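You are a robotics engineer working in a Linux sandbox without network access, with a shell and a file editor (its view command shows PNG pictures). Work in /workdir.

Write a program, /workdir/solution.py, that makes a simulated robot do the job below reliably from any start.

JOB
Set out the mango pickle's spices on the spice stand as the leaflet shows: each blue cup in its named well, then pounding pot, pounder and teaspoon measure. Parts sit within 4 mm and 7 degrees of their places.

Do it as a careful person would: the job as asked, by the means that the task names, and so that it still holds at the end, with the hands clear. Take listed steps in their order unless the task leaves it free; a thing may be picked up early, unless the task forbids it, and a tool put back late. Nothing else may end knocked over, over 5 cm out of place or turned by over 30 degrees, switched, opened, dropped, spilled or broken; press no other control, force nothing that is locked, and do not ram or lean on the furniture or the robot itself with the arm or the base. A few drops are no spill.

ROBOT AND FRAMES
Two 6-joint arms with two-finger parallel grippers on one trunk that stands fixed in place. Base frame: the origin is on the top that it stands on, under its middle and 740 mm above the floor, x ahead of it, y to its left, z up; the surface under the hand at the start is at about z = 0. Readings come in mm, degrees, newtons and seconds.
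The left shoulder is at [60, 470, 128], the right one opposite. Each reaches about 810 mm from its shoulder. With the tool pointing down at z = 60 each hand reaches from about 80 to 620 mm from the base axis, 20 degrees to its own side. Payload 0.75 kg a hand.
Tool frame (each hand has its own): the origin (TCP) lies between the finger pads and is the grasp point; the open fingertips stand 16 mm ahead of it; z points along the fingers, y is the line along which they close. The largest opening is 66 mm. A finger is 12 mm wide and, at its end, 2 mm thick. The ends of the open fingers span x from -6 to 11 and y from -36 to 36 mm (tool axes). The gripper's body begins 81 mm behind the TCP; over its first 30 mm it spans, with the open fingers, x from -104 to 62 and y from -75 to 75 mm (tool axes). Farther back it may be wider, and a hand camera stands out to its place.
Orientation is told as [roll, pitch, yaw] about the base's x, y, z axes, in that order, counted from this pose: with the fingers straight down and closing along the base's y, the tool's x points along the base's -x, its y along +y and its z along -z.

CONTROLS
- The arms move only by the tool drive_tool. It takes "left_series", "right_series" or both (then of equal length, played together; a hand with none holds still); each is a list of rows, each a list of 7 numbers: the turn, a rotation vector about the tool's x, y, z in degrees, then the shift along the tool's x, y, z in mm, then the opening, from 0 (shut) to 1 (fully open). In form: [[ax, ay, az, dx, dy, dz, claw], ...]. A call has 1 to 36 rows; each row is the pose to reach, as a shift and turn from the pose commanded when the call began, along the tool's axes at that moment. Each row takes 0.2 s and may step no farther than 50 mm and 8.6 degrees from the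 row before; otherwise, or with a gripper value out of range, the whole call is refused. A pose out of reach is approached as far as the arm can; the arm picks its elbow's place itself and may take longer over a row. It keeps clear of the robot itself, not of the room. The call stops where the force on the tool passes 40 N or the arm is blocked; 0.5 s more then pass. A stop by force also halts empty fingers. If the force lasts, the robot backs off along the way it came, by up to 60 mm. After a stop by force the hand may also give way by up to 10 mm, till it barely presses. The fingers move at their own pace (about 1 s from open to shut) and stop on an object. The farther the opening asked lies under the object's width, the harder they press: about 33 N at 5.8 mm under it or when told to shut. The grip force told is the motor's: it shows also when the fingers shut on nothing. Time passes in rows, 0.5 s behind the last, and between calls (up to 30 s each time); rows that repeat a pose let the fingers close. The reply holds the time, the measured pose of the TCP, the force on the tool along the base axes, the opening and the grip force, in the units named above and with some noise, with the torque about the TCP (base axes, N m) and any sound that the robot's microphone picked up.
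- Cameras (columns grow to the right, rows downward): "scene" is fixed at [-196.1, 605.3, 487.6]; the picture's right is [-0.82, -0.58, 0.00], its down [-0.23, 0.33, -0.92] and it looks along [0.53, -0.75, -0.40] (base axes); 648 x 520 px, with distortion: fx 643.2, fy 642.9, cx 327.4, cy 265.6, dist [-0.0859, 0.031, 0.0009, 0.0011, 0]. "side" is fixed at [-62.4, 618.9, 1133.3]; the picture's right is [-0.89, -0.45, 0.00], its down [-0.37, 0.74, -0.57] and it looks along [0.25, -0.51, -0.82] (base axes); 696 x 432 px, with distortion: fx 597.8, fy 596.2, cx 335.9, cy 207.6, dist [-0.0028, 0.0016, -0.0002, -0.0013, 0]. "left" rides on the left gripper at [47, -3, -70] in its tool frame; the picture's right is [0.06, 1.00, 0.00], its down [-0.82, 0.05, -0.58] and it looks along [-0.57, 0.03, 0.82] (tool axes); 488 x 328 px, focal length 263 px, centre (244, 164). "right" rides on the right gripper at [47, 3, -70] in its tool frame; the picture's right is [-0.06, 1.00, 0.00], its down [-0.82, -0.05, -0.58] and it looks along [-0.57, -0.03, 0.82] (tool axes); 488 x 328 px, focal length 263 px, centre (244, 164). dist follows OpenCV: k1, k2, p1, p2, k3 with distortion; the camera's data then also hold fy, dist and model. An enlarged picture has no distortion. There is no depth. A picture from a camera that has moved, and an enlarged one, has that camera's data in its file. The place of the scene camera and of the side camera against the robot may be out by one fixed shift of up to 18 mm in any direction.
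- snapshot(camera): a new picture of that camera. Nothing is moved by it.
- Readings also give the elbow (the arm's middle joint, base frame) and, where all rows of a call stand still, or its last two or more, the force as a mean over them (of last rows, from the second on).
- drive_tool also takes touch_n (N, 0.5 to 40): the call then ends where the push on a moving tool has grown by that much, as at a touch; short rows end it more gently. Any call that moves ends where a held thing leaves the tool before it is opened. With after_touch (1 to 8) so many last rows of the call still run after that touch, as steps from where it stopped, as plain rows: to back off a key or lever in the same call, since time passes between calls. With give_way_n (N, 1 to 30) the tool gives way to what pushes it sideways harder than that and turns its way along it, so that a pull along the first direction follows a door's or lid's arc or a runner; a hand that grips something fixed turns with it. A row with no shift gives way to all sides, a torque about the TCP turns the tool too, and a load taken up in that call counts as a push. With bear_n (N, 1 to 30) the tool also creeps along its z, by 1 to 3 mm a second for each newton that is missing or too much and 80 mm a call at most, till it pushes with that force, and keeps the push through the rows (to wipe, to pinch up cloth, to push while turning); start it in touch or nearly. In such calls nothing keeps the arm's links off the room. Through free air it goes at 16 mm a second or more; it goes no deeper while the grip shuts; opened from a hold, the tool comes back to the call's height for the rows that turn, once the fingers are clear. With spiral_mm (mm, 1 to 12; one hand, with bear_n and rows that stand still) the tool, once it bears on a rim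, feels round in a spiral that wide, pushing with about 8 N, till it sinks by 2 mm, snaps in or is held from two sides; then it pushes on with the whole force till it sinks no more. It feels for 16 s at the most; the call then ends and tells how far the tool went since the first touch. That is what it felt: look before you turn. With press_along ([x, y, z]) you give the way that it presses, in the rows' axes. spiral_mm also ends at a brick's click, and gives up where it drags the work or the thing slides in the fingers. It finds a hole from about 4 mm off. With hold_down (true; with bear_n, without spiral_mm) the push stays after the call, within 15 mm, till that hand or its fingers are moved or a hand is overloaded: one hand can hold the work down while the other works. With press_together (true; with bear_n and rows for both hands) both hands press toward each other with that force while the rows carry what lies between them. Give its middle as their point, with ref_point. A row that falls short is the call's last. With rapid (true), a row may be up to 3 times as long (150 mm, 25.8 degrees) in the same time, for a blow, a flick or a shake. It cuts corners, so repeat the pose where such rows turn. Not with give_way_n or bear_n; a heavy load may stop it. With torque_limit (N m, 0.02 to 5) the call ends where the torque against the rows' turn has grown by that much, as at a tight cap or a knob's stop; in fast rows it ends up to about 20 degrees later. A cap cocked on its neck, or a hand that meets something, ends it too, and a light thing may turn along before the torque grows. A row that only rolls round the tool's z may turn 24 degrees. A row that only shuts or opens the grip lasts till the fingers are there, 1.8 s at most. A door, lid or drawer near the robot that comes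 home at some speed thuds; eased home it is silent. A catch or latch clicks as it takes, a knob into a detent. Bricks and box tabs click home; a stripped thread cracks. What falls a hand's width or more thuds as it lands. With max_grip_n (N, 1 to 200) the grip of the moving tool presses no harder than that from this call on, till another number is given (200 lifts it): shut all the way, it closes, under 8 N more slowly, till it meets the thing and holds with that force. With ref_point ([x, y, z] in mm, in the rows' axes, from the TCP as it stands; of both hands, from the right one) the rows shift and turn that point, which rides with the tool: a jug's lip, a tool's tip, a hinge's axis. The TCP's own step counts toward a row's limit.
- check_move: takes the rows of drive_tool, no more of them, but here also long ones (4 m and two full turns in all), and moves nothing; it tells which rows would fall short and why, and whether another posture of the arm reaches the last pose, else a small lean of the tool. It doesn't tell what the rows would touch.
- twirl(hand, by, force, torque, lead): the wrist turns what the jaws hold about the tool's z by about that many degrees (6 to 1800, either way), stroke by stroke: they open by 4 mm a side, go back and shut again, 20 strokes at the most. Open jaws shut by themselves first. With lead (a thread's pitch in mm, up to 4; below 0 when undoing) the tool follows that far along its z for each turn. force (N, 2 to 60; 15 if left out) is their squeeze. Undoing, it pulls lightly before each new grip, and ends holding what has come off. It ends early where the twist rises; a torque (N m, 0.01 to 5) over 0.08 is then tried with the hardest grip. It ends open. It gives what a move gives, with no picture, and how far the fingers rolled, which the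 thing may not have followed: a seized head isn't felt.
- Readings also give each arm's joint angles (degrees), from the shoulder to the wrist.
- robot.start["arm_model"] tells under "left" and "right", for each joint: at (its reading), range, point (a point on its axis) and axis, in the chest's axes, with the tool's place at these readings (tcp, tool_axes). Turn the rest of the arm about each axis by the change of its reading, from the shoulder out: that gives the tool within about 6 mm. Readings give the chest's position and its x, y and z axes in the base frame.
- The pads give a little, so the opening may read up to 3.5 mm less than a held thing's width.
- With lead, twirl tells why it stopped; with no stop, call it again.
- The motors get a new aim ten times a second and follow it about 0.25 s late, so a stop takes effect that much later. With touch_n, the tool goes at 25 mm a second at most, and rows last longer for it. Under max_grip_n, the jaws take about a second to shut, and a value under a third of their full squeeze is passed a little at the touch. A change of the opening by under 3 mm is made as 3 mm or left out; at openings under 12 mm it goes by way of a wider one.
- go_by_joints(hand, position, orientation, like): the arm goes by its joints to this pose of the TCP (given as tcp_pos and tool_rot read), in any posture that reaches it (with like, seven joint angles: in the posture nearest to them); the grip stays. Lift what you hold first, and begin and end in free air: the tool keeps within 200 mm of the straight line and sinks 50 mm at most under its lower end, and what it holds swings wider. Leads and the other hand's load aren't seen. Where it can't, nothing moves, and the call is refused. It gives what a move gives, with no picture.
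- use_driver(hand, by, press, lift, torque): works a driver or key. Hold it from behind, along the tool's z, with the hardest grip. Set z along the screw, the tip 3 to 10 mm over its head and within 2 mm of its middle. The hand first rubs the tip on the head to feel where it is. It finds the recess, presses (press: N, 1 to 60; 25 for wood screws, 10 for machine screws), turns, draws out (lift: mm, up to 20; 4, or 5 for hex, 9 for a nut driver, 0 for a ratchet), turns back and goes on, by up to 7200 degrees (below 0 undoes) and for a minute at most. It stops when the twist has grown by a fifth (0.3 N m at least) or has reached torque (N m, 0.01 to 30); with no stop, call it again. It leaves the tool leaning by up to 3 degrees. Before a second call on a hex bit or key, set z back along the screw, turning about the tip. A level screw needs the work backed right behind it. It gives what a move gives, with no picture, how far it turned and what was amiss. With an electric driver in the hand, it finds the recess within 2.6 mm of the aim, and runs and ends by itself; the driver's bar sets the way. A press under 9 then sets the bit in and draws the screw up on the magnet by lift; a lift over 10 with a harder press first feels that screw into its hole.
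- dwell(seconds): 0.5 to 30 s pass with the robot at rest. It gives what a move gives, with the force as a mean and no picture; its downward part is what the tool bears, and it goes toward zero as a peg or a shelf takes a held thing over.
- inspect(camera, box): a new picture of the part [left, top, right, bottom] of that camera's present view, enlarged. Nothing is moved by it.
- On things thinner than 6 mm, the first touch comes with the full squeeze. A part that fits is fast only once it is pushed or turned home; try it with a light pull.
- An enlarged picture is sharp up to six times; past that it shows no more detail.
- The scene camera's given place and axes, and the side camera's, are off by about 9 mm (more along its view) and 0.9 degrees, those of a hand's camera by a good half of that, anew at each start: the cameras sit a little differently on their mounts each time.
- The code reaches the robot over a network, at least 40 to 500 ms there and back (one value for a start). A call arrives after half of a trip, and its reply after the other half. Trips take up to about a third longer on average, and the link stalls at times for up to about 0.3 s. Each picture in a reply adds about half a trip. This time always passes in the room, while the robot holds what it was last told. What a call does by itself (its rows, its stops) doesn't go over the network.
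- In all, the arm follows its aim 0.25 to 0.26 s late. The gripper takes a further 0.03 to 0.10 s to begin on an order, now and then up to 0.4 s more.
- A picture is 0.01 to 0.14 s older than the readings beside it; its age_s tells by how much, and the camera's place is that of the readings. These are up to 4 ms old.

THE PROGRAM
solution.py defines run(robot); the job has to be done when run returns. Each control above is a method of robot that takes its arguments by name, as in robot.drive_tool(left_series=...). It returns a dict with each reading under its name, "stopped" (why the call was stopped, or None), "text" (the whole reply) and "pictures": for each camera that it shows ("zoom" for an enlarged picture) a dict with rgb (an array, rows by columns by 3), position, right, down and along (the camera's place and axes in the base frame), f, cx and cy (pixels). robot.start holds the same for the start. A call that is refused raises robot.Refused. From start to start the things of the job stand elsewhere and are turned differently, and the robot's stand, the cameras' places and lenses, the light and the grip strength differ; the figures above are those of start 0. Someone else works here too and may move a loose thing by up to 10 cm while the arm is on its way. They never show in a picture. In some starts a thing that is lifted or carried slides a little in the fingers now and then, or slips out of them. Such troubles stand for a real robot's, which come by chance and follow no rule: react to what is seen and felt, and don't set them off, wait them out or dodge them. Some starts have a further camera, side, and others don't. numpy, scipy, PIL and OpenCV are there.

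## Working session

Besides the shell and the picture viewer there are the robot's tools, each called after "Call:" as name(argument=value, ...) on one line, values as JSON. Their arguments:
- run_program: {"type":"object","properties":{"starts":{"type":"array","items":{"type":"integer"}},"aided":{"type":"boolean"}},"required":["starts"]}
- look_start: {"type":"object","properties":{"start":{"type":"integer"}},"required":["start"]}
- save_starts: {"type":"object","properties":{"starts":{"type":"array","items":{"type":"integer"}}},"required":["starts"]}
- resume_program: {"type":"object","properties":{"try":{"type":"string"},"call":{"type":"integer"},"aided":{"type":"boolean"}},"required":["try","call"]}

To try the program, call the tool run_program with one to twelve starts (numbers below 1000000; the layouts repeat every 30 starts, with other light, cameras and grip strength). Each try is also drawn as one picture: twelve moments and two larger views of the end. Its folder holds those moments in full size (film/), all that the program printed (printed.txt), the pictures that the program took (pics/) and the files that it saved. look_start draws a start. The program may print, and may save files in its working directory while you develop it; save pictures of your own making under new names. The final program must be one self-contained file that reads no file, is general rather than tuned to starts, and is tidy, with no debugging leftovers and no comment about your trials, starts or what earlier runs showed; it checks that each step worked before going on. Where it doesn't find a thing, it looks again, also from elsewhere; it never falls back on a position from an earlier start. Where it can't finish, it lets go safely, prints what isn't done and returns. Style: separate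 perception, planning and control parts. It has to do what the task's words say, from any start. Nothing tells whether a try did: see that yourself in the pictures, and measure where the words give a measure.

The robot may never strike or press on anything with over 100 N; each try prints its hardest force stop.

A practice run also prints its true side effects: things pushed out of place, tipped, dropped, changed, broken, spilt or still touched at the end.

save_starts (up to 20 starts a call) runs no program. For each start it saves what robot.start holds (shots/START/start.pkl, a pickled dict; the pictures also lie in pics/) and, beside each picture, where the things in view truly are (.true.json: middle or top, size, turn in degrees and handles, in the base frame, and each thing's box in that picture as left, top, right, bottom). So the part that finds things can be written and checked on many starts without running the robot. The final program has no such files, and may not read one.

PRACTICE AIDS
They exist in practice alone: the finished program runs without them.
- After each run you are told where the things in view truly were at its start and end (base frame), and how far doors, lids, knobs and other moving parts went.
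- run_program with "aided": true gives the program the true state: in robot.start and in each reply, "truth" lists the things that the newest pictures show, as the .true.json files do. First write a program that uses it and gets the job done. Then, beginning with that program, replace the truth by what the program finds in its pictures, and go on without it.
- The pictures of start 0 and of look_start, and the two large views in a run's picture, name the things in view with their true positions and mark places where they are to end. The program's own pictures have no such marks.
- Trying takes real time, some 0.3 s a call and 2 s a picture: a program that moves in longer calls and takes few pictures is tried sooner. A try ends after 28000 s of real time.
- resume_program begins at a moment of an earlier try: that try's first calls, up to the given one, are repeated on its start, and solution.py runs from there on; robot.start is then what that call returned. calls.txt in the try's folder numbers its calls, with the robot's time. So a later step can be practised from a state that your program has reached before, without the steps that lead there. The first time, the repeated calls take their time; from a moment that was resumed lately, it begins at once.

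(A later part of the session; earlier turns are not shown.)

```bash
cd /workdir; for r in 573 528; do echo "#### $r"; grep -v -E "calibrate|prepare|find_stand|read_label" runs/031_start$r/log.txt | sed -e 's/reg [0-9]*\/[0-9.]* //' -e 's/ lab [0-9.]*//' | cut -c1-150; done
```

```text
#### 573
== topple chilli
 11 c29 l search     n7 w66.0 - [4.9 -290.9 9.2] yaw -9.0 lean 0.0 | err [-0.1 1.1 1.1] z 8.0 yaw -11 tilt 0
 12 c32 r search     n8 w66.0 - [4.9 -290.9 9.2] yaw -9.0 lean 0.0 | err [-0.1 1.1 1.1] z 8.0 yaw -11 tilt 0
 topple chilli 9.123043322640129 [-12.3 -303.5 43.2]
 16 c40 r hover      n8 w66.0 S [5.6 -293.2 9.1] yaw -10.0 lean 0.0 | err [0.6 -1.2 1.0] z 8.0 yaw -11 tilt 0
 pick right chilli tool [130.0 -30.0 0.0]
 17 c44 r pick       n8 w66.0 S [5.6 -292.5 8.6] yaw -10.0 lean 0.0 | err [0.6 -0.5 0.5] z 8.0 yaw -11 tilt 0
 18 c46 r pick       n8 w66.0 S [4.8 -292.1 8.5] yaw -10.0 lean 0.0 | err [-0.2 -0.1 0.4] z 8.0 yaw -11 tilt 0
 held 49.0 15.9
 19 c51 r topple     n8 w49.0 S [-13.5 -305.6 41.8] yaw -15.3 lean 71.4 pad [0.8 -0.3 0.4] | err [-0.1 0.0 -0.5] z 9.0 yaw -16 tilt 72
Setback: toppled.
== chilli
 20 c58 r locate     n8 w66.0 S [-27.0 -312.3 32.1] yaw 153.6 lean 89.8 | err [-1.0 -0.3 -0.9] z 4.0 yaw -26 tilt 90
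 21 c61 r look_at_ends n8 w66.0 S [-25.6 -311.9 33.0] yaw 153.5 lean 89.0 | err [0.4 0.1 0.3] z 4.0 yaw -26 tilt 90
 22 c64 r look_at_ends n8 w66.0 S [-26.3 -311.7 33.7] yaw 154.2 lean 90.6 | err [-0.4 0.1 0.5] z 4.0 yaw -26 tilt 90
 23 c66 r look_at_ends n8 w66.0 S [-25.8 -311.7 33.1] yaw 154.1 lean 88.7 | err [0.1 0.1 0.5] z 4.0 yaw -26 tilt 90
 24 c68 r hover      n8 w66.0 S [-26.6 -311.1 33.2] yaw 153.6 lean 88.2 | err [-0.7 0.8 0.8] z 4.0 yaw -26 tilt 90
 pick right chilli tool [153.6 33.2 0.0]
 25 c70 r pick       n8 w66.0 S [-27.0 -310.9 33.0] yaw 153.8 lean 88.0 | err [-1.1 1.0 0.6] z 4.0 yaw -26 tilt 90
 26 c72 r pick       n8 w66.0 S [-27.3 -311.0 33.0] yaw 153.7 lean 87.7 | err [-1.3 0.9 0.7] z 4.0 yaw -26 tilt 90
 held 48.5 16.0
 put [31.3 -299.4 16.0] tool [134.1 -35.0 0.0]
 27 c76 r align      n8 w48.5 S [33.0 -300.7 27.6] yaw 134.3 lean 20.0 pad [0.1 0.0 0.4] | err [-0.3 -0.3 1.4] z 16.0 yaw -35 tilt 22
 28 c81 r align      n8 w48.5 S [30.9 -299.4 19.3] yaw 134.2 lean 20.5 pad [-0.1 0.1 1.0] | err [-0.5 -0.9 1.1] z 8.0 yaw -35 tilt 22
 29 c83 r lower      n8 w48.5 S [30.5 -298.8 18.1] yaw 133.9 lean 16.1 pad [-0.1 -0.1 -1.4] | err [0.2 -1.2 2.3] z 6.0 yaw -36 tilt 21
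 30 c86 r let_go     n8 w59.5 S [32.0 -300.6 8.7] yaw 133.9 lean 0.0 | err [-1.0 -0.6 0.6] z 8.0 yaw -35 tilt 0
 33 c95 r hover      n8 w65.5 S [32.9 -299.6 8.1] yaw -33.5 lean 0.0 | err [-0.1 0.4 0.0] z 8.0 yaw -35 tilt 0
 pick right chilli tool [176.5 0.0 0.0]
 34 c97 r pick       n8 w65.5 S [32.8 -299.7 8.3] yaw -33.5 lean 0.0 | err [-0.2 0.3 0.2] z 8.0 yaw -35 tilt 0
 35 c99 r pick       n8 w65.5 S [32.7 -299.7 8.0] yaw -33.5 lean 0.0 | err [-0.3 0.3 -0.1] z 8.0 yaw -35 tilt 0
 held 48.8 15.6
 put [39.3 64.2 30.0] tool [-150.0 0.0 0.0]
 36 c104 r align      n8 w48.8 S [39.2 66.3 59.5] yaw 0.0 lean 0.7 pad [0.5 -0.0 -0.7] | err [0.2 -1.0 0.4] z 59.0 yaw -1 tilt 1
 37 c108 r align      n8 w48.8 S [39.5 65.4 44.0] yaw -0.1 lean 0.2 pad [0.5 -0.1 -0.6] | err [-0.5 0.4 -1.1] z 44.0 yaw -1 tilt 0
 38 c116 r lower      n8 w48.8 S [39.2 64.0 34.7] yaw -0.0 lean 0.2 pad [0.5 -0.0 -0.7] | err [0.3 0.0 -0.4] z 35.0 yaw -1 tilt 1
 39 c118 r lower      n8 w48.8 S [39.2 64.2 29.3] yaw 0.0 lean 0.4 pad [0.3 -0.1 -0.5] | err [0.3 0.2 -0.8] z 30.0 yaw -1 tilt 1
 40 c121 r let_go     n8 w59.8 S [39.5 64.2 28.8] yaw 0.0 lean 0.0 | err [-0.5 0.2 -1.3] z 30.0 yaw -1 tilt 0
== topple pot
 topple pot 9.053965838583915 [-3.6 -199.1 45.4]
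 42 c127 r hover      n8 w65.8 S [20.4 -205.8 9.7] yaw 0.0 lean 0.0 | err [0.4 -0.8 1.7] z 8.0 yaw 0 tilt 0
 pick right pot tool [60.0 30.0 0.0]
 43 c131 r pick       n8 w65.8 S [20.3 -205.9 9.6] yaw 0.0 lean 0.0 | err [0.3 -0.9 1.6] z 8.0 yaw 0 tilt 0
 44 c133 r pick       n8 w65.8 S [19.9 -205.9 8.5] yaw 0.0 lean 0.0 | err [-0.1 -0.9 0.5] z 8.0 yaw 0 tilt 0
 held 50.5 32.8
 45 c139 r topple     n8 w50.5 S [-5.0 -201.2 42.9] yaw -38.6 lean 72.1 pad [-0.4 -0.0 -0.9] | err [0.6 0.5 1.5] z 5.0 yaw -39 tilt 71
Setback: toppled.
== pot
 46 c146 r locate     n8 w65.5 S [-12.2 -194.9 34.3] yaw 167.7 lean 90.4 | err [1.4 -0.6 -1.9] z -4.0 yaw -14 tilt 89
 47 c148 r look_at_ends n8 w65.5 S [-15.2 -195.5 35.0] yaw 167.4 lean 88.2 | err [-1.6 -1.0 -0.3] z -4.0 yaw -14 tilt 89
 48 c151 r look_at_ends n8 w65.5 S [-13.7 -196.2 35.9] yaw 167.3 lean 89.4 | err [-0.1 -1.7 0.2] z -4.0 yaw -14 tilt 89
 49 c153 r look_at_ends n8 w65.5 S [-14.0 -195.6 35.0] yaw 166.9 lean 90.0 | err [-0.4 -1.0 -1.0] z -4.0 yaw -14 tilt 89
 50 c155 r hover      n8 w65.5 S [-13.8 -195.2 36.0] yaw 167.3 lean 88.4 | err [-0.2 -0.8 0.7] z -4.0 yaw -14 tilt 89
 pick right pot tool [-12.7 -23.4 0.0]
 51 c157 r pick       n8 w65.5 S [-14.5 -194.4 35.1] yaw 167.4 lean 88.5 | err [-0.9 0.0 -0.2] z -4.0 yaw -14 tilt 89
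 52 c159 r pick       n8 w65.5 S [-14.3 -194.6 35.5] yaw 167.5 lean 88.6 | err [-0.7 -0.2 0.1] z -4.0 yaw -14 tilt 89
 held 51.5 30.1
 put [-68.1 32.6 48.9] tool [-23.1 45.0 0.0]
 53 c163 r align      n8 w51.0 - [-61.1 30.8 60.2] yaw 157.2 lean 21.2 pad [0.0 -0.0 0.0] | err [18.5 -6.8 -7.5] z 53.0 yaw -75 tilt 23
 54 c167 r align      n8 w51.0 - [-67.6 32.5 52.5] yaw 156.8 lean 20.3 pad [0.0 -0.0 0.0] | err [17.5 -7.0 -8.1] z 46.0 yaw -76 tilt 23
 55 c169 r lower      n8 w51.0 - [-67.7 32.6 49.0] yaw 157.1 lean 20.2 pad [0.0 -0.0 0.0] | err [17.3 -6.1 -7.5] z 42.0 yaw -76 tilt 23
 56 c172 r let_go     n8 w65.0 S [-102.5 47.0 41.1] yaw 0.0 lean 34.4 | err [-0.6 0.0 0.7] z 19.0 yaw -62 tilt 34
Setback: no hand can take it to its place.
 57 c179 r locate     n8 w65.0 S [-102.6 46.7 41.1] yaw 0.1 lean 33.7 | err [-0.5 -0.3 0.9] z 19.0 yaw -61 tilt 34
Setback: no hand can take it to its place.
 58 c184 r locate     n8 w65.0 S [-102.5 46.6 41.4] yaw 0.1 lean 33.7 | err [-0.4 -0.5 1.1] z 19.0 yaw -61 tilt 34
Setback: no hand can take it to its place.
 59 c189 r locate     n8 w65.0 S [-102.6 46.6 41.3] yaw 0.1 lean 33.8 | err [-0.5 -0.5 1.1] z 19.0 yaw -61 tilt 34
Setback: no hand can take it to its place.
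 60 c194 r locate     n8 w65.0 S [-102.7 46.7 41.2] yaw 0.1 lean 33.6 | err [-0.5 -0.4 1.0] z 19.0 yaw -61 tilt 34
Setback: no hand can take it to its place.
 61 c199 r locate     n8 w65.0 S [-102.6 46.6 41.4] yaw 0.1 lean 33.7 | err [-0.5 -0.5 1.2] z 19.0 yaw -61 tilt 34
Setback: no hand can take it to its place.
 62 c204 r locate     n8 w65.0 S [-102.7 46.6 41.3] yaw 0.0 lean 33.6 | err [-0.5 -0.5 1.2] z 19.0 yaw -61 tilt 34
Setback: no hand can take it to its place.
 63 c209 r locate     n8 w65.0 S [-102.7 46.5 41.4] yaw 0.0 lean 33.6 | err [-0.5 -0.5 1.2] z 19.0 yaw -61 tilt 34
Setback: no hand can take it to its place.
 64 c214 r locate     n8 w65.0 S [-102.8 46.5 41.3] yaw 0.1 lean 33.5 | err [-0.6 -0.6 1.2] z 19.0 yaw -61 tilt 34
Setback: no hand can take it to its place.
 65 c219 r locate     n8 w65.0 S [-102.9 46.6 41.2] yaw 0.0 lean 33.3 | err [-0.7 -0.4 2.1] z 19.0 yaw -61 tilt 34
Setback: the pot could not be brought to its place.
== topple pounder
 topple pounder 5.994449457716975 [2.5 230.2 27.5]
 66 c228 l hover      n8 w43.0 S [40.5 286.0 10.4] yaw -0.0 lean 0.0 | err [0.5 1.0 2.4] z 8.0 yaw 0 tilt 0
 pick left pounder tool [180.0 30.0 0.0]
 67 c231 l pick       n8 w43.0 S [40.7 286.2 9.7] yaw -0.0 lean 0.0 | err [0.7 1.2 1.7] z 8.0 yaw 0 tilt 0
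 68 c235 l pick       n8 w43.0 S [41.2 286.3 9.1] yaw -0.0 lean 0.0 | err [1.2 1.3 1.1] z 8.0 yaw 0 tilt 0
 held 18.0 33.4
 69 c240 l topple     n8 w18.2 S [1.9 230.5 27.3] yaw -129.8 lean 60.5 pad [0.7 -0.0 -0.4] | err [1.3 2.2 1.4] z 14.0 yaw -130 tilt 58
Setback: toppled.
== pounder
 70 c247 l locate     n8 w65.5 S [-2.6 223.1 19.0] yaw -129.8 lean 90.5 | err [1.5 1.4 -0.5] z 6.0 yaw -130 tilt 91
 71 c249 l look_at_ends n8 w65.5 S [-3.8 222.7 19.9] yaw -129.8 lean 92.6 | err [0.3 1.1 -1.6] z 6.0 yaw -130 tilt 91
 72 c252 l look_at_ends n8 w65.5 S [-4.2 224.0 19.4] yaw -129.7 lean 90.6 | err [0.9 2.3 -0.1] z 6.0 yaw -130 tilt 91
 73 c254 l look_at_ends n8 w65.5 S [-5.1 223.6 19.2] yaw -129.6 lean 91.2 | err [0.1 1.8 -0.9] z 6.0 yaw -130 tilt 91
Setback: no hand can take it to its place.
 74 c259 l locate     n8 w65.5 S [-4.6 222.2 20.2] yaw -129.8 lean 91.6 | err [0.4 0.5 -0.2] z 6.0 yaw -130 tilt 91
 75 c262 l look_at_ends n8 w65.5 S [-3.3 223.2 19.6] yaw -129.8 lean 93.0 | err [1.8 1.6 -2.2] z 6.0 yaw -130 tilt 91
 76 c265 l look_at_ends n8 w65.5 S [-4.3 224.4 19.4] yaw -129.7 lean 90.4 | err [0.9 2.6 0.0] z 6.0 yaw -130 tilt 91
 77 c267 l look_at_ends n8 w65.5 S [-5.3 223.8 18.9] yaw -129.6 lean 91.2 | err [-0.1 2.0 -1.2] z 6.0 yaw -130 tilt 91
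Setback: no hand can take it to its place.
 78 c272 l locate     n8 w65.5 S [-4.9 222.5 20.2] yaw -129.7 lean 91.4 | err [0.2 0.7 -0.1] z 6.0 yaw -130 tilt 91
 79 c275 l look_at_ends n8 w65.5 S [-4.0 222.7 19.9] yaw -129.8 lean 92.7 | err [1.1 1.0 -1.6] z 6.0 yaw -130 tilt 91
 80 c278 l look_at_ends n8 w65.5 S [-4.1 224.7 19.8] yaw -129.8 lean 90.5 | err [0.9 3.0 0.3] z 6.0 yaw -130 tilt 91
 81 c280 l look_at_ends n8 w65.5 S [-5.2 223.8 19.9] yaw -129.6 lean 91.4 | err [0.1 2.0 -0.4] z 6.0 yaw -130 tilt 91
Setback: no hand can take it to its place.
 82 c285 l locate     n8 w65.5 S [-5.0 222.4 20.5] yaw -129.8 lean 91.5 | err [0.1 0.7 0.1] z 6.0 yaw -130 tilt 91
 83 c288 l look_at_ends n8 w65.5 S [-4.0 222.7 19.9] yaw -129.8 lean 92.8 | err [1.1 1.0 -1.7] z 6.0 yaw -130 tilt 91
 84 c291 l look_at_ends n8 w65.5 S [-4.2 224.9 19.9] yaw -129.7 lean 90.5 | err [0.9 3.1 0.5] z 6.0 yaw -130 tilt 91
 85 c293 l look_at_ends n8 w65.5 S [-5.5 224.0 19.3] yaw -129.6 lean 91.4 | err [-0.3 2.2 -1.0] z 6.0 yaw -130 tilt 91
Setback: no hand can take it to its place.
 86 c298 l locate     n8 w65.5 S [-4.8 222.4 20.3] yaw -129.7 lean 91.3 | err [0.4 0.7 0.1] z 6.0 yaw -130 tilt 91
 87 c301 l look_at_ends n8 w65.5 S [-3.7 222.9 19.8] yaw -129.9 lean 93.0 | err [1.4 1.2 -1.9] z 6.0 yaw -130 tilt 91
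 88 c304 l look_at_ends n8 w65.5 S [-4.2 224.7 19.5] yaw -129.8 lean 90.3 | err [0.8 3.0 0.2] z 6.0 yaw -130 tilt 91
 89 c306 l look_at_ends n8 w65.5 S [-5.5 224.0 19.7] yaw -129.6 lean 91.5 | err [-1.3 2.2 -0.6] z 6.0 yaw -130 tilt 91
Setback: no hand can take it to its place.
 90 c311 l locate     n8 w65.5 S [-4.9 222.4 20.6] yaw -129.8 lean 91.4 | err [-0.8 0.7 0.3] z 6.0 yaw -130 tilt 91
 91 c314 l look_at_ends n8 w65.5 S [-3.7 222.9 19.7] yaw -129.9 lean 92.9 | err [0.4 0.2 -1.9] z 6.0 yaw -130 tilt 91
 92 c317 l look_at_ends n8 w65.5 S [-4.1 224.8 19.8] yaw -129.9 lean 90.4 | err [-0.1 2.2 0.5] z 6.0 yaw -130 tilt 91
 93 c319 l look_at_ends n8 w65.5 S [-5.5 224.3 19.5] yaw -129.6 lean 91.5 | err [-1.3 1.5 -0.9] z 6.0 yaw -130 tilt 91
Setback: no hand can take it to its place.
 94 c324 l locate     n8 w65.5 S [-4.9 222.4 20.5] yaw -129.8 lean 91.4 | err [-0.8 -0.3 0.1] z 6.0 yaw -130 tilt 91
 95 c327 l look_at_ends n8 w65.5 S [-4.2 222.8 19.9] yaw -129.7 lean 92.9 | err [0.0 1.0 -1.7] z 6.0 yaw -130 tilt 91
 96 c330 l look_at_ends n8 w65.5 S [-4.2 224.9 20.0] yaw -129.9 lean 90.5 | err [-0.2 3.2 0.6] z 6.0 yaw -130 tilt 91
 97 c332 l look_at_ends n8 w65.5 S [-5.7 224.4 19.2] yaw -129.5 lean 91.3 | err [-1.4 2.6 -0.9] z 6.0 yaw -130 tilt 91
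Setback: no hand can take it to its place.
 98 c337 l locate     n8 w65.5 S [-4.9 222.4 20.5] yaw -129.7 lean 91.3 | err [-0.8 0.7 0.3] z 6.0 yaw -130 tilt 91
 99 c340 l look_at_ends n8 w65.5 S [-3.9 222.7 19.7] yaw -129.9 lean 92.8 | err [0.2 1.1 -1.9] z 6.0 yaw -130 tilt 91
100 c343 l look_at_ends n8 w65.5 S [-4.2 225.0 19.8] yaw -129.8 lean 90.3 | err [-0.1 3.3 0.5] z 6.0 yaw -130 tilt 91
101 c345 l look_at_ends n8 w65.5 S [-5.5 224.5 19.6] yaw -129.5 lean 91.5 | err [-1.2 2.6 -0.7] z 6.0 yaw -130 tilt 91
Setback: no hand can take it to its place.
102 c350 l locate     n8 w65.5 S [-5.0 222.4 20.5] yaw -129.7 lean 91.2 | err [-0.8 0.6 0.4] z 6.0 yaw -130 tilt 91
103 c353 l look_at_ends n8 w65.5 S [-4.7 222.2 20.2] yaw -129.8 lean 92.6 | err [-0.6 0.5 -1.2] z 6.0 yaw -130 tilt 91
104 c356 l look_at_ends n8 w65.5 S [-6.1 223.1 18.6] yaw -129.7 lean 90.6 | err [-1.0 1.3 -1.0] z 6.0 yaw -130 tilt 91
105 c358 l look_at_ends n8 w65.5 S [-5.9 224.5 19.1] yaw -129.6 lean 91.5 | err [-0.7 2.7 -1.3] z 6.0 yaw -130 tilt 91
Setback: no hand can take it to its place.
106 c363 l locate     n8 w65.5 S [-4.9 222.4 20.6] yaw -129.7 lean 91.2 | err [0.2 0.6 0.4] z 6.0 yaw -130 tilt 91
107 c366 l look_at_ends n8 w65.5 S [-4.0 222.7 19.8] yaw -129.8 lean 93.0 | err [1.1 1.1 -2.0] z 6.0 yaw -130 tilt 91
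108 c369 l look_at_ends n8 w65.5 S [-4.2 225.1 20.1] yaw -129.8 lean 90.4 | err [0.9 3.4 0.7] z 6.0 yaw -130 tilt 91
109 c371 l look_at_ends n8 w65.5 S [-5.4 224.6 19.4] yaw -129.5 lean 91.2 | err [-0.1 2.7 -0.8] z 6.0 yaw -130 tilt 91
Setback: no hand can take it to its place.
110 c376 l locate     n8 w65.5 S [-4.9 222.5 20.7] yaw -129.7 lean 91.4 | err [0.2 0.7 0.4] z 6.0 yaw -130 tilt 91
111 c379 l look_at_ends n8 w65.5 S [-4.6 222.3 20.1] yaw -129.7 lean 92.5 | err [0.6 0.6 -1.3] z 6.0 yaw -130 tilt 91
112 c382 l look_at_ends n8 w65.5 S [-4.0 225.2 20.1] yaw -129.9 lean 90.2 | err [1.0 3.5 0.9] z 6.0 yaw -130 tilt 91
113 c384 l look_at_ends n8 w65.5 S [-5.6 224.6 19.5] yaw -129.4 lean 91.5 | err [-0.2 2.7 -0.9] z 6.0 yaw -130 tilt 91
Setback: the pounder could not be brought to its place.
Not in place: turmeric, hing, mustard, salt, pot, pounder, spoon.
#### 528
== topple chilli
 11 c29 l search     n7 w66.0 - [28.3 -280.8 8.7] yaw 144.0 lean 0.0 | err [0.3 1.2 0.6] z 8.0 yaw 41 tilt 0
 12 c32 r search     n8 w66.0 S [26.8 -280.6 11.4] yaw 144.0 lean 0.0 | err [-1.2 1.4 3.3] z 8.0 yaw 41 tilt 0
 topple chilli 9.31378242493685 [17.9 -280.6 43.2]
 17 c43 r hover      n8 w66.0 S [27.3 -282.9 7.7] yaw 42.5 lean 0.0 | err [-0.7 -0.9 -0.4] z 8.0 yaw 41 tilt 0
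 pick right chilli tool [-67.5 30.0 0.0]
 18 c45 r pick       n8 w66.0 S [27.4 -282.7 7.4] yaw 42.5 lean 0.0 | err [-0.6 -0.7 -0.7] z 8.0 yaw 41 tilt 0
 19 c47 r pick       n8 w66.0 S [27.2 -282.5 7.0] yaw 42.5 lean 0.0 | err [-0.8 -0.5 -1.1] z 8.0 yaw 41 tilt 0
 held 49.1 17.1
 20 c52 r topple     n8 w49.1 S [16.6 -281.1 43.2] yaw -96.3 lean 72.6 pad [0.4 -0.1 -1.0] | err [-1.2 -0.5 -1.4] z 14.0 yaw -99 tilt 72
Setback: toppled.
== chilli
 21 c59 r locate     n8 w66.0 - [16.4 -281.8 8.0] yaw -96.3 lean 0.0 | err [-20.6 17.2 -7.1] z 6.0 yaw -55 tilt 90
 22 c62 r locate     n8 w66.0 - [16.4 -281.8 8.0] yaw -96.3 lean 0.0 | err [-20.6 17.2 -7.1] z 6.0 yaw -55 tilt 90
 23 c65 r locate     n8 w66.0 S [47.5 -313.2 30.6] yaw 124.3 lean 90.4 | err [0.5 0.6 -2.5] z 6.0 yaw -55 tilt 90
 24 c68 r look_at_ends n8 w66.0 S [28.1 -286.1 32.0] yaw -55.4 lean 91.3 | err [1.2 -1.9 -1.4] z 6.0 yaw -55 tilt 90
 25 c71 r look_at_ends n8 w66.0 S [27.5 -285.3 33.2] yaw -55.5 lean 88.6 | err [0.7 -1.0 0.7] z 6.0 yaw -55 tilt 90
 26 c73 r look_at_ends n8 w66.0 S [27.6 -284.9 32.7] yaw -55.5 lean 89.2 | err [0.7 -0.7 -0.1] z 6.0 yaw -55 tilt 90
 27 c75 r hover      n8 w66.0 - [27.6 -284.9 32.7] yaw -55.5 lean 89.2 | err [0.7 -0.7 -0.1] z 6.0 yaw -55 tilt 90
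 pick right chilli tool [124.5 -34.2 -0.0]
 28 c77 r pick       n8 w66.0 S [27.3 -285.1 32.5] yaw -55.0 lean 89.7 | err [0.5 -0.8 -0.4] z 6.0 yaw -55 tilt 90
 29 c79 r pick       n8 w66.0 S [27.7 -284.7 32.4] yaw -55.0 lean 89.5 | err [1.0 -0.4 -0.4] z 6.0 yaw -55 tilt 90
 held 49.0 18.1
 put [-69.9 36.5 48.0] tool [4.5 35.0 0.0]
 30 c84 r align      n8 w49.0 S [-69.2 37.3 63.6] yaw -175.6 lean 21.0 pad [-0.7 0.1 0.3] | err [0.4 0.7 0.3] z 53.0 yaw 102 tilt 21
 31 c88 r align      n8 w49.0 S [-69.3 36.1 51.0] yaw -175.8 lean 19.9 pad [-0.7 0.1 0.4] | err [0.6 0.7 -0.1] z 41.0 yaw 102 tilt 20
 32 c96 r lower      n8 w49.0 S [-70.1 36.5 50.0] yaw -175.4 lean 20.1 pad [-0.7 0.1 0.3] | err [0.7 0.0 -0.2] z 41.0 yaw 102 tilt 21
 33 c99 r let_go     n8 w59.8 S [-71.6 36.0 39.3] yaw -175.4 lean 0.0 | err [0.4 0.0 -0.8] z 40.0 yaw 97 tilt 0
 35 c107 l hover      n8 w66.0 S [-71.5 36.2 39.2] yaw 94.5 lean 0.0 | err [0.5 0.2 -0.9] z 40.0 yaw 97 tilt 0
 pick left chilli tool [-25.5 0.0 0.0]
 36 c109 l pick       n8 w66.0 S [-71.6 36.3 39.4] yaw 94.5 lean 0.0 | err [0.4 0.3 -0.7] z 40.0 yaw 97 tilt 0
 37 c111 l pick       n8 w66.0 S [-71.7 36.3 39.5] yaw 94.5 lean 0.0 | err [0.3 0.3 -0.6] z 40.0 yaw 97 tilt 0
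 held 48.6 18.2
 put [39.3 64.2 30.0] tool [-120.0 0.0 0.0]
 38 c115 l align      n8 w48.6 S [41.1 63.3 56.4] yaw 0.5 lean 0.9 pad [0.4 0.1 -1.7] | err [0.2 -0.5 -0.7] z 57.0 yaw 2 tilt 0
 39 c119 l align      n8 w48.6 S [39.4 64.2 43.6] yaw -0.1 lean 0.2 pad [0.3 0.1 -1.6] | err [0.5 0.2 -0.5] z 44.0 yaw 2 tilt 1
 40 c121 l lower      n8 w48.6 S [39.2 65.3 34.2] yaw 0.1 lean 0.3 pad [0.4 0.1 -1.6] | err [0.2 0.2 -0.9] z 35.0 yaw 2 tilt 1
 41 c123 l lower      n8 w48.6 S [39.1 65.1 29.5] yaw 0.1 lean 0.2 pad [0.4 0.0 -1.6] | err [0.2 0.2 -0.6] z 30.0 yaw 2 tilt 0
 42 c126 l let_go     n8 w59.7 S [39.1 65.2 29.0] yaw 0.1 lean 0.0 | err [0.1 0.2 -1.1] z 30.0 yaw 2 tilt 0
== topple pot
 topple pot 8.617638167026756 [-3.6 -190.9 45.4]
 45 c134 r hover      n8 w66.0 S [-105.6 -193.4 8.5] yaw -0.0 lean 0.0 | err [0.4 -0.4 0.5] z 8.0 yaw 157 tilt 0
 pick right pot tool [-10.0 30.0 0.0]
 46 c137 r pick       n8 w66.0 S [-105.9 -193.1 8.0] yaw -0.0 lean 0.0 | err [0.1 -0.1 0.0] z 8.0 yaw 157 tilt 0
 47 c140 r pick       n8 w66.0 S [-105.8 -193.1 8.6] yaw -0.0 lean 0.0 | err [0.2 -0.1 0.6] z 8.0 yaw 157 tilt 0
 held 50.5 23.0
 48 c144 r topple     n8 w50.5 S [-7.8 -193.0 43.4] yaw 13.1 lean 70.0 pad [0.9 -0.1 -1.5] | err [-2.0 2.0 2.0] z 11.0 yaw -175 tilt 71
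Setback: toppled.
== pot
 49 c151 r locate     n8 w65.5 S [-14.4 -197.5 35.0] yaw -170.9 lean 88.1 | err [-0.1 -1.5 -0.1] z 2.0 yaw -171 tilt 89
 50 c153 r look_at_ends n8 w65.5 S [-15.8 -197.3 35.1] yaw -170.8 lean 88.2 | err [-1.5 -1.3 -0.2] z 2.0 yaw -171 tilt 89
 51 c156 r look_at_ends n8 w65.5 S [-14.7 -197.2 34.7] yaw -171.0 lean 89.3 | err [-0.4 -1.1 -1.0] z 2.0 yaw -171 tilt 89
 52 c158 r look_at_ends n8 w65.5 S [-14.4 -197.7 35.5] yaw -171.1 lean 89.4 | err [-0.1 -1.5 -0.2] z 2.0 yaw -171 tilt 89
 53 c160 r hover      n8 w65.5 S [-15.2 -197.5 34.8] yaw -170.8 lean 88.1 | err [-0.9 -1.5 -0.4] z 2.0 yaw -171 tilt 89
 pick right pot tool [9.2 -33.1 0.0]
 54 c162 r pick       n8 w65.5 S [-15.6 -196.9 34.7] yaw -170.9 lean 87.9 | err [-1.3 -0.8 -0.4] z 2.0 yaw -171 tilt 89
 55 c164 r pick       n8 w65.5 S [-15.6 -196.6 35.0] yaw -170.8 lean 87.9 | err [-1.2 -0.6 -0.1] z 2.0 yaw -171 tilt 89
 held 54.1 23.0
 put [-18.6 -293.7 16.9] tool [8.9 35.0 0.0]
 56 c168 r align      n8 w53.4 S [-38.4 -297.4 23.5] yaw -169.9 lean 7.2 pad [6.4 -1.9 8.1] | err [7.5 5.3 -0.7] z 10.0 yaw -177 tilt 25
 57 c171 r align      n8 w53.4 S [-18.5 -293.8 20.1] yaw -170.8 lean 20.2 pad [6.4 -2.0 8.6] | err [8.0 4.8 0.5] z 9.0 yaw 177 tilt 17
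 58 c173 r lower      n8 w53.4 S [-18.0 -293.6 16.4] yaw -171.0 lean 20.0 pad [6.4 -2.0 8.5] | err [7.5 5.1 0.9] z 5.0 yaw 177 tilt 17
 59 c176 r let_go     n8 w65.5 S [-30.4 -304.5 9.1] yaw -170.4 lean 6.4 | err [2.7 1.5 1.0] z 8.0 yaw -177 tilt 0
 60 c179 r hover      n8 w65.5 S [-34.0 -308.5 9.4] yaw -170.4 lean 0.0 | err [1.0 -0.5 1.4] z 8.0 yaw -177 tilt 0
 pick right pot tool [29.6 20.0 0.0]
 61 c181 r pick       n8 w65.5 S [-34.0 -307.9 8.6] yaw -170.4 lean 0.0 | err [1.0 0.1 0.6] z 8.0 yaw -177 tilt 0
 62 c185 r pick       n8 w65.5 S [-34.0 -308.1 8.8] yaw -170.4 lean 0.0 | err [1.0 -0.1 0.8] z 8.0 yaw -177 tilt 0
 held 52.4 22.8
 put [-32.0 0.0 30.0] tool [29.6 20.0 0.0]
 63 c189 r align      n8 w51.7 S [-33.2 -0.2 54.5] yaw -170.2 lean 5.8 pad [-2.2 0.3 -3.5] | err [-0.9 -1.1 2.4] z 51.0 yaw 177 tilt 3
 64 c195 r align      n8 w51.7 S [-8.9 10.8 52.6] yaw -166.8 lean 40.2 pad [-1.2 0.4 -2.5] | err [7.5 3.9 4.6] z 40.0 yaw 177 tilt 3
Setback: it has slid too far in the fingers.
 put [0.0 -230.0 8.0] tool [165.7 54.0 3.4]
 65 c198 r align      n8 w51.3 S [-2.7 -231.0 16.0] yaw -37.0 lean 1.2 pad [-3.7 0.6 -3.9] | err [-8.2 4.9 -2.0] z 1.0 yaw -47 tilt 34
 66 c205 r align      n8 w51.3 S [4.4 -231.7 16.2] yaw -37.0 lean 4.4 pad [-3.0 1.0 -5.5] | err [-5.5 4.4 -0.9] z 3.0 yaw -47 tilt 28
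 67 c212 r align      n8 w51.0 S [0.8 -230.1 15.8] yaw -36.8 lean 1.3 pad [-0.3 0.9 -7.0] | err [-7.7 3.8 -1.3] z 3.0 yaw -46 tilt 28
 68 c220 r lower      n8 w50.2 - [-1.5 -232.0 6.2] yaw -37.4 lean 0.4 pad [-0.3 0.9 -7.0] | err [-10.3 3.1 -9.8] z 3.0 yaw -48 tilt 25
 69 c223 r let_go     n8 w65.1 S [50.4 -255.9 31.3] yaw 158.1 lean 57.0 | err [10.7 -5.4 11.9] z 8.0 yaw -50 tilt 0
 70 c229 r locate     n8 w65.1 S [19.9 -241.2 7.7] yaw 158.1 lean 0.0 | err [-1.1 -0.2 -0.3] z 8.0 yaw -50 tilt 0
 71 c232 r hover      n8 w65.1 S [22.0 -241.4 9.9] yaw 158.1 lean 0.0 | err [1.0 -0.4 1.9] z 8.0 yaw -50 tilt 0
 pick right pot tool [28.1 0.0 0.0]
 72 c236 r pick       n8 w65.1 S [21.6 -241.4 9.4] yaw 158.1 lean 0.0 | err [0.6 -0.4 1.4] z 8.0 yaw -50 tilt 0
 73 c240 r pick       n8 w65.1 S [21.3 -241.2 9.2] yaw 158.1 lean 0.0 | err [0.3 -0.2 1.2] z 8.0 yaw -50 tilt 0
 held 51.7 23.3
 put [-32.0 0.0 30.0] tool [28.1 0.0 0.0]
 74 c244 r align      n8 w51.7 S [-32.2 -0.9 53.5] yaw 158.1 lean 0.6 pad [-0.5 0.1 -1.3] | err [0.6 -0.1 1.5] z 52.0 yaw -50 tilt 1
 75 c249 r align      n8 w51.7 S [-31.8 -0.2 44.6] yaw 157.9 lean 0.2 pad [-0.5 0.1 -1.3] | err [0.2 -0.1 0.6] z 43.0 yaw -50 tilt 0
 76 c251 r lower      n8 w51.7 S [-32.2 0.5 36.4] yaw 158.2 lean 0.2 pad [-0.5 0.1 -1.3] | err [-0.2 -0.5 1.4] z 35.0 yaw -50 tilt 0
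 77 c253 r lower      n8 w51.7 S [-31.8 1.0 31.1] yaw 157.8 lean 0.1 pad [-0.5 0.1 -1.4] | err [0.2 -0.1 1.1] z 30.0 yaw -50 tilt 0
 78 c256 r let_go     n8 w64.8 S [-31.7 0.8 31.1] yaw 157.8 lean 0.0 | err [0.3 -0.2 1.1] z 30.0 yaw -50 tilt 0
== topple pounder
 topple pounder 5.726553545332972 [2.5 330.2 27.5]
 79 c261 l hover      n8 w42.7 - [40.4 284.7 7.8] yaw 0.0 lean 0.0 | err [0.4 -0.3 -0.2] z 8.0 yaw 0 tilt 0
 pick left pounder tool [-60.0 -30.0 0.0]
 80 c264 l pick       n8 w42.7 S [40.1 286.9 10.1] yaw 0.0 lean 0.0 | err [0.1 1.9 2.1] z 8.0 yaw 0 tilt 0
 81 c268 l pick       n8 w42.7 S [40.2 286.5 9.8] yaw -0.0 lean 0.0 | err [0.2 1.5 1.8] z 8.0 yaw 0 tilt 0
 held 18.4 22.4
 82 c273 l topple     n8 w18.5 S [-11.6 320.2 14.1] yaw -82.9 lean 51.6 pad [-3.3 0.6 -0.4] | err [-1.6 -1.2 -2.0] z 3.0 yaw -79 tilt 50
Setback: toppled.
== pounder
 83 c280 l locate     n8 w66.0 S [-19.9 309.7 9.3] yaw -0.0 lean 0.0 | err [29.1 34.7 43.3] z 3.0 yaw -132 tilt 91
 84 c283 l hover      n8 w42.8 S [-14.0 315.0 19.7] yaw -129.9 lean 90.0 | err [1.0 -0.7 0.7] z 3.0 yaw -132 tilt 91
Setback: it has moved.
 85 c288 l locate     n8 w66.0 S [-16.7 314.6 22.4] yaw -130.4 lean 89.9 | err [-2.0 -0.8 3.5] z 3.0 yaw -132 tilt 91
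 86 c290 l look_at_ends n8 w66.0 S [-16.0 314.6 21.8] yaw -130.0 lean 91.2 | err [-1.1 -0.9 1.7] z 3.0 yaw -132 tilt 91
 87 c293 l look_at_ends n8 w66.0 S [-14.8 316.4 19.1] yaw -130.4 lean 90.3 | err [-0.1 1.1 -0.2] z 3.0 yaw -132 tilt 91
 88 c295 l look_at_ends n8 w66.0 S [-16.3 315.2 21.2] yaw -129.7 lean 90.4 | err [-1.1 -0.6 1.8] z 3.0 yaw -132 tilt 91
Setback: no hand can take it to its place.
 89 c300 l locate     n8 w66.0 S [-15.3 315.6 20.8] yaw -130.0 lean 91.0 | err [-0.4 0.0 0.9] z 3.0 yaw -132 tilt 91
 90 c303 l look_at_ends n8 w66.0 S [-16.1 314.5 22.1] yaw -130.0 lean 91.3 | err [-1.1 -1.1 1.8] z 3.0 yaw -132 tilt 91
 91 c306 l look_at_ends n8 w66.0 S [-15.0 316.5 18.5] yaw -130.3 lean 90.0 | err [-0.3 1.1 -0.5] z 3.0 yaw -132 tilt 91
 92 c308 l look_at_ends n8 w66.0 S [-15.7 314.9 21.3] yaw -129.8 lean 90.3 | err [-0.6 -0.9 2.1] z 3.0 yaw -132 tilt 91
Setback: no hand can take it to its place.
 93 c313 l locate     n8 w66.0 S [-15.1 315.5 20.7] yaw -130.1 lean 91.1 | err [-0.2 -0.0 0.8] z 3.0 yaw -132 tilt 91
 94 c316 l look_at_ends n8 w66.0 S [-16.1 314.4 21.7] yaw -130.0 lean 91.2 | err [-1.2 -1.1 1.6] z 3.0 yaw -132 tilt 91
 95 c319 l look_at_ends n8 w66.0 S [-14.9 316.6 18.9] yaw -130.3 lean 90.2 | err [-0.2 1.2 -0.3] z 3.0 yaw -132 tilt 91
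 96 c321 l look_at_ends n8 w66.0 S [-15.8 315.0 21.1] yaw -129.8 lean 90.2 | err [-0.7 -0.7 2.0] z 3.0 yaw -132 tilt 91
Setback: no hand can take it to its place.
 97 c326 l locate     n8 w66.0 S [-15.3 315.6 20.3] yaw -129.9 lean 90.7 | err [-0.3 -0.0 0.6] z 3.0 yaw -132 tilt 91
 98 c329 l look_at_ends n8 w66.0 S [-16.4 314.6 21.9] yaw -129.9 lean 91.3 | err [-1.4 -1.0 1.7] z 3.0 yaw -132 tilt 91
 99 c332 l look_at_ends n8 w66.0 S [-14.7 316.6 19.2] yaw -130.2 lean 90.3 | err [0.1 1.1 -0.1] z 3.0 yaw -132 tilt 91
100 c334 l look_at_ends n8 w66.0 S [-15.7 315.2 21.6] yaw -129.8 lean 90.3 | err [-0.6 -0.6 2.3] z 3.0 yaw -132 tilt 91
Setback: no hand can take it to its place.
101 c339 l locate     n8 w66.0 S [-15.3 315.4 20.4] yaw -130.0 lean 90.8 | err [-0.4 -0.2 0.7] z 3.0 yaw -132 tilt 91
102 c342 l look_at_ends n8 w66.0 S [-16.2 314.4 21.7] yaw -130.0 lean 91.2 | err [-1.3 -1.2 1.6] z 3.0 yaw -132 tilt 91
103 c345 l look_at_ends n8 w66.0 S [-14.9 316.6 18.8] yaw -130.3 lean 90.2 | err [-0.2 1.2 -0.4] z 3.0 yaw -132 tilt 91
104 c347 l look_at_ends n8 w66.0 S [-15.8 315.0 21.1] yaw -129.9 lean 90.3 | err [-0.8 -0.7 1.8] z 3.0 yaw -132 tilt 91
Setback: no hand can take it to its place.
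105 c352 l locate     n8 w66.0 S [-15.4 315.6 20.6] yaw -130.0 lean 91.0 | err [-0.5 -0.0 0.8] z 3.0 yaw -132 tilt 91
106 c355 l look_at_ends n8 w66.0 S [-16.1 314.8 21.8] yaw -129.9 lean 91.2 | err [-1.1 -0.8 1.7] z 3.0 yaw -132 tilt 91
107 c358 l look_at_ends n8 w66.0 S [-15.0 316.5 19.0] yaw -130.3 lean 90.1 | err [-0.3 1.1 -0.2] z 3.0 yaw -132 tilt 91
108 c360 l look_at_ends n8 w66.0 S [-15.7 315.0 21.3] yaw -129.9 lean 90.6 | err [-0.6 -0.7 1.8] z 3.0 yaw -132 tilt 91
Setback: no hand can take it to its place.
109 c365 l locate     n8 w66.0 S [-15.3 315.5 20.7] yaw -129.9 lean 90.8 | err [-0.3 -0.1 1.0] z 3.0 yaw -132 tilt 91
110 c368 l look_at_ends n8 w66.0 S [-16.1 314.8 21.8] yaw -129.9 lean 91.2 | err [-1.1 -0.9 1.7] z 3.0 yaw -132 tilt 91
111 c371 l look_at_ends n8 w66.0 S [-14.8 316.3 18.8] yaw -130.4 lean 90.2 | err [-0.2 0.9 -0.4] z 3.0 yaw -132 tilt 91
112 c373 l look_at_ends n8 w66.0 S [-15.7 315.0 20.9] yaw -129.9 lean 90.1 | err [-0.6 -0.7 1.8] z 3.0 yaw -132 tilt 91
Setback: no hand can take it to its place.
113 c378 l locate     n8 w66.0 S [-14.8 315.1 21.0] yaw -130.1 lean 91.0 | err [0.1 -0.4 1.1] z 3.0 yaw -132 tilt 91
114 c381 l look_at_ends n8 w66.0 S [-16.1 314.5 21.9] yaw -130.0 lean 91.3 | err [-1.1 -1.1 1.6] z 3.0 yaw -132 tilt 91
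115 c384 l look_at_ends n8 w66.0 S [-14.2 315.8 18.3] yaw -130.3 lean 90.2 | err [0.6 0.4 -0.9] z 3.0 yaw -132 tilt 91
116 c386 l look_at_ends n8 w66.0 S [-15.7 315.0 21.1] yaw -129.9 lean 90.3 | err [-0.7 -0.7 1.8] z 3.0 yaw -132 tilt 91
Setback: no hand can take it to its place.
117 c391 l locate     n8 w66.0 S [-15.1 315.4 20.3] yaw -130.0 lean 90.8 | err [-0.2 -0.3 0.5] z 3.0 yaw -132 tilt 91
118 c394 l look_at_ends n8 w66.0 S [-15.9 314.4 21.7] yaw -130.1 lean 91.3 | err [-1.0 -1.2 1.6] z 3.0 yaw -132 tilt 91
119 c397 l look_at_ends n8 w66.0 S [-14.4 316.5 18.9] yaw -130.4 lean 90.3 | err [0.3 1.1 -0.3] z 3.0 yaw -132 tilt 91
120 c399 l look_at_ends n8 w66.0 S [-15.7 315.0 21.1] yaw -129.8 lean 90.4 | err [-0.6 -0.7 1.8] z 3.0 yaw -132 tilt 91
Setback: no hand can take it to its place.
121 c404 l locate     n8 w66.0 S [-15.2 315.5 20.5] yaw -129.9 lean 90.7 | err [-0.2 -0.1 0.8] z 3.0 yaw -132 tilt 91
122 c407 l look_at_ends n8 w66.0 S [-15.9 314.5 21.9] yaw -130.0 lean 91.2 | err [-1.0 -1.1 1.8] z 3.0 yaw -132 tilt 91
123 c410 l look_at_ends n8 w66.0 S [-14.4 316.5 19.4] yaw -130.3 lean 90.3 | err [0.3 1.1 0.2] z 3.0 yaw -132 tilt 91
124 c412 l look_at_ends n8 w66.0 S [-15.1 315.5 21.3] yaw -129.6 lean 90.4 | err [0.1 -0.3 2.0] z 3.0 yaw -132 tilt 91
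Setback: the pounder could not be brought to its place.
Not in place: turmeric, hing, mustard, salt, pounder, spoon.
```

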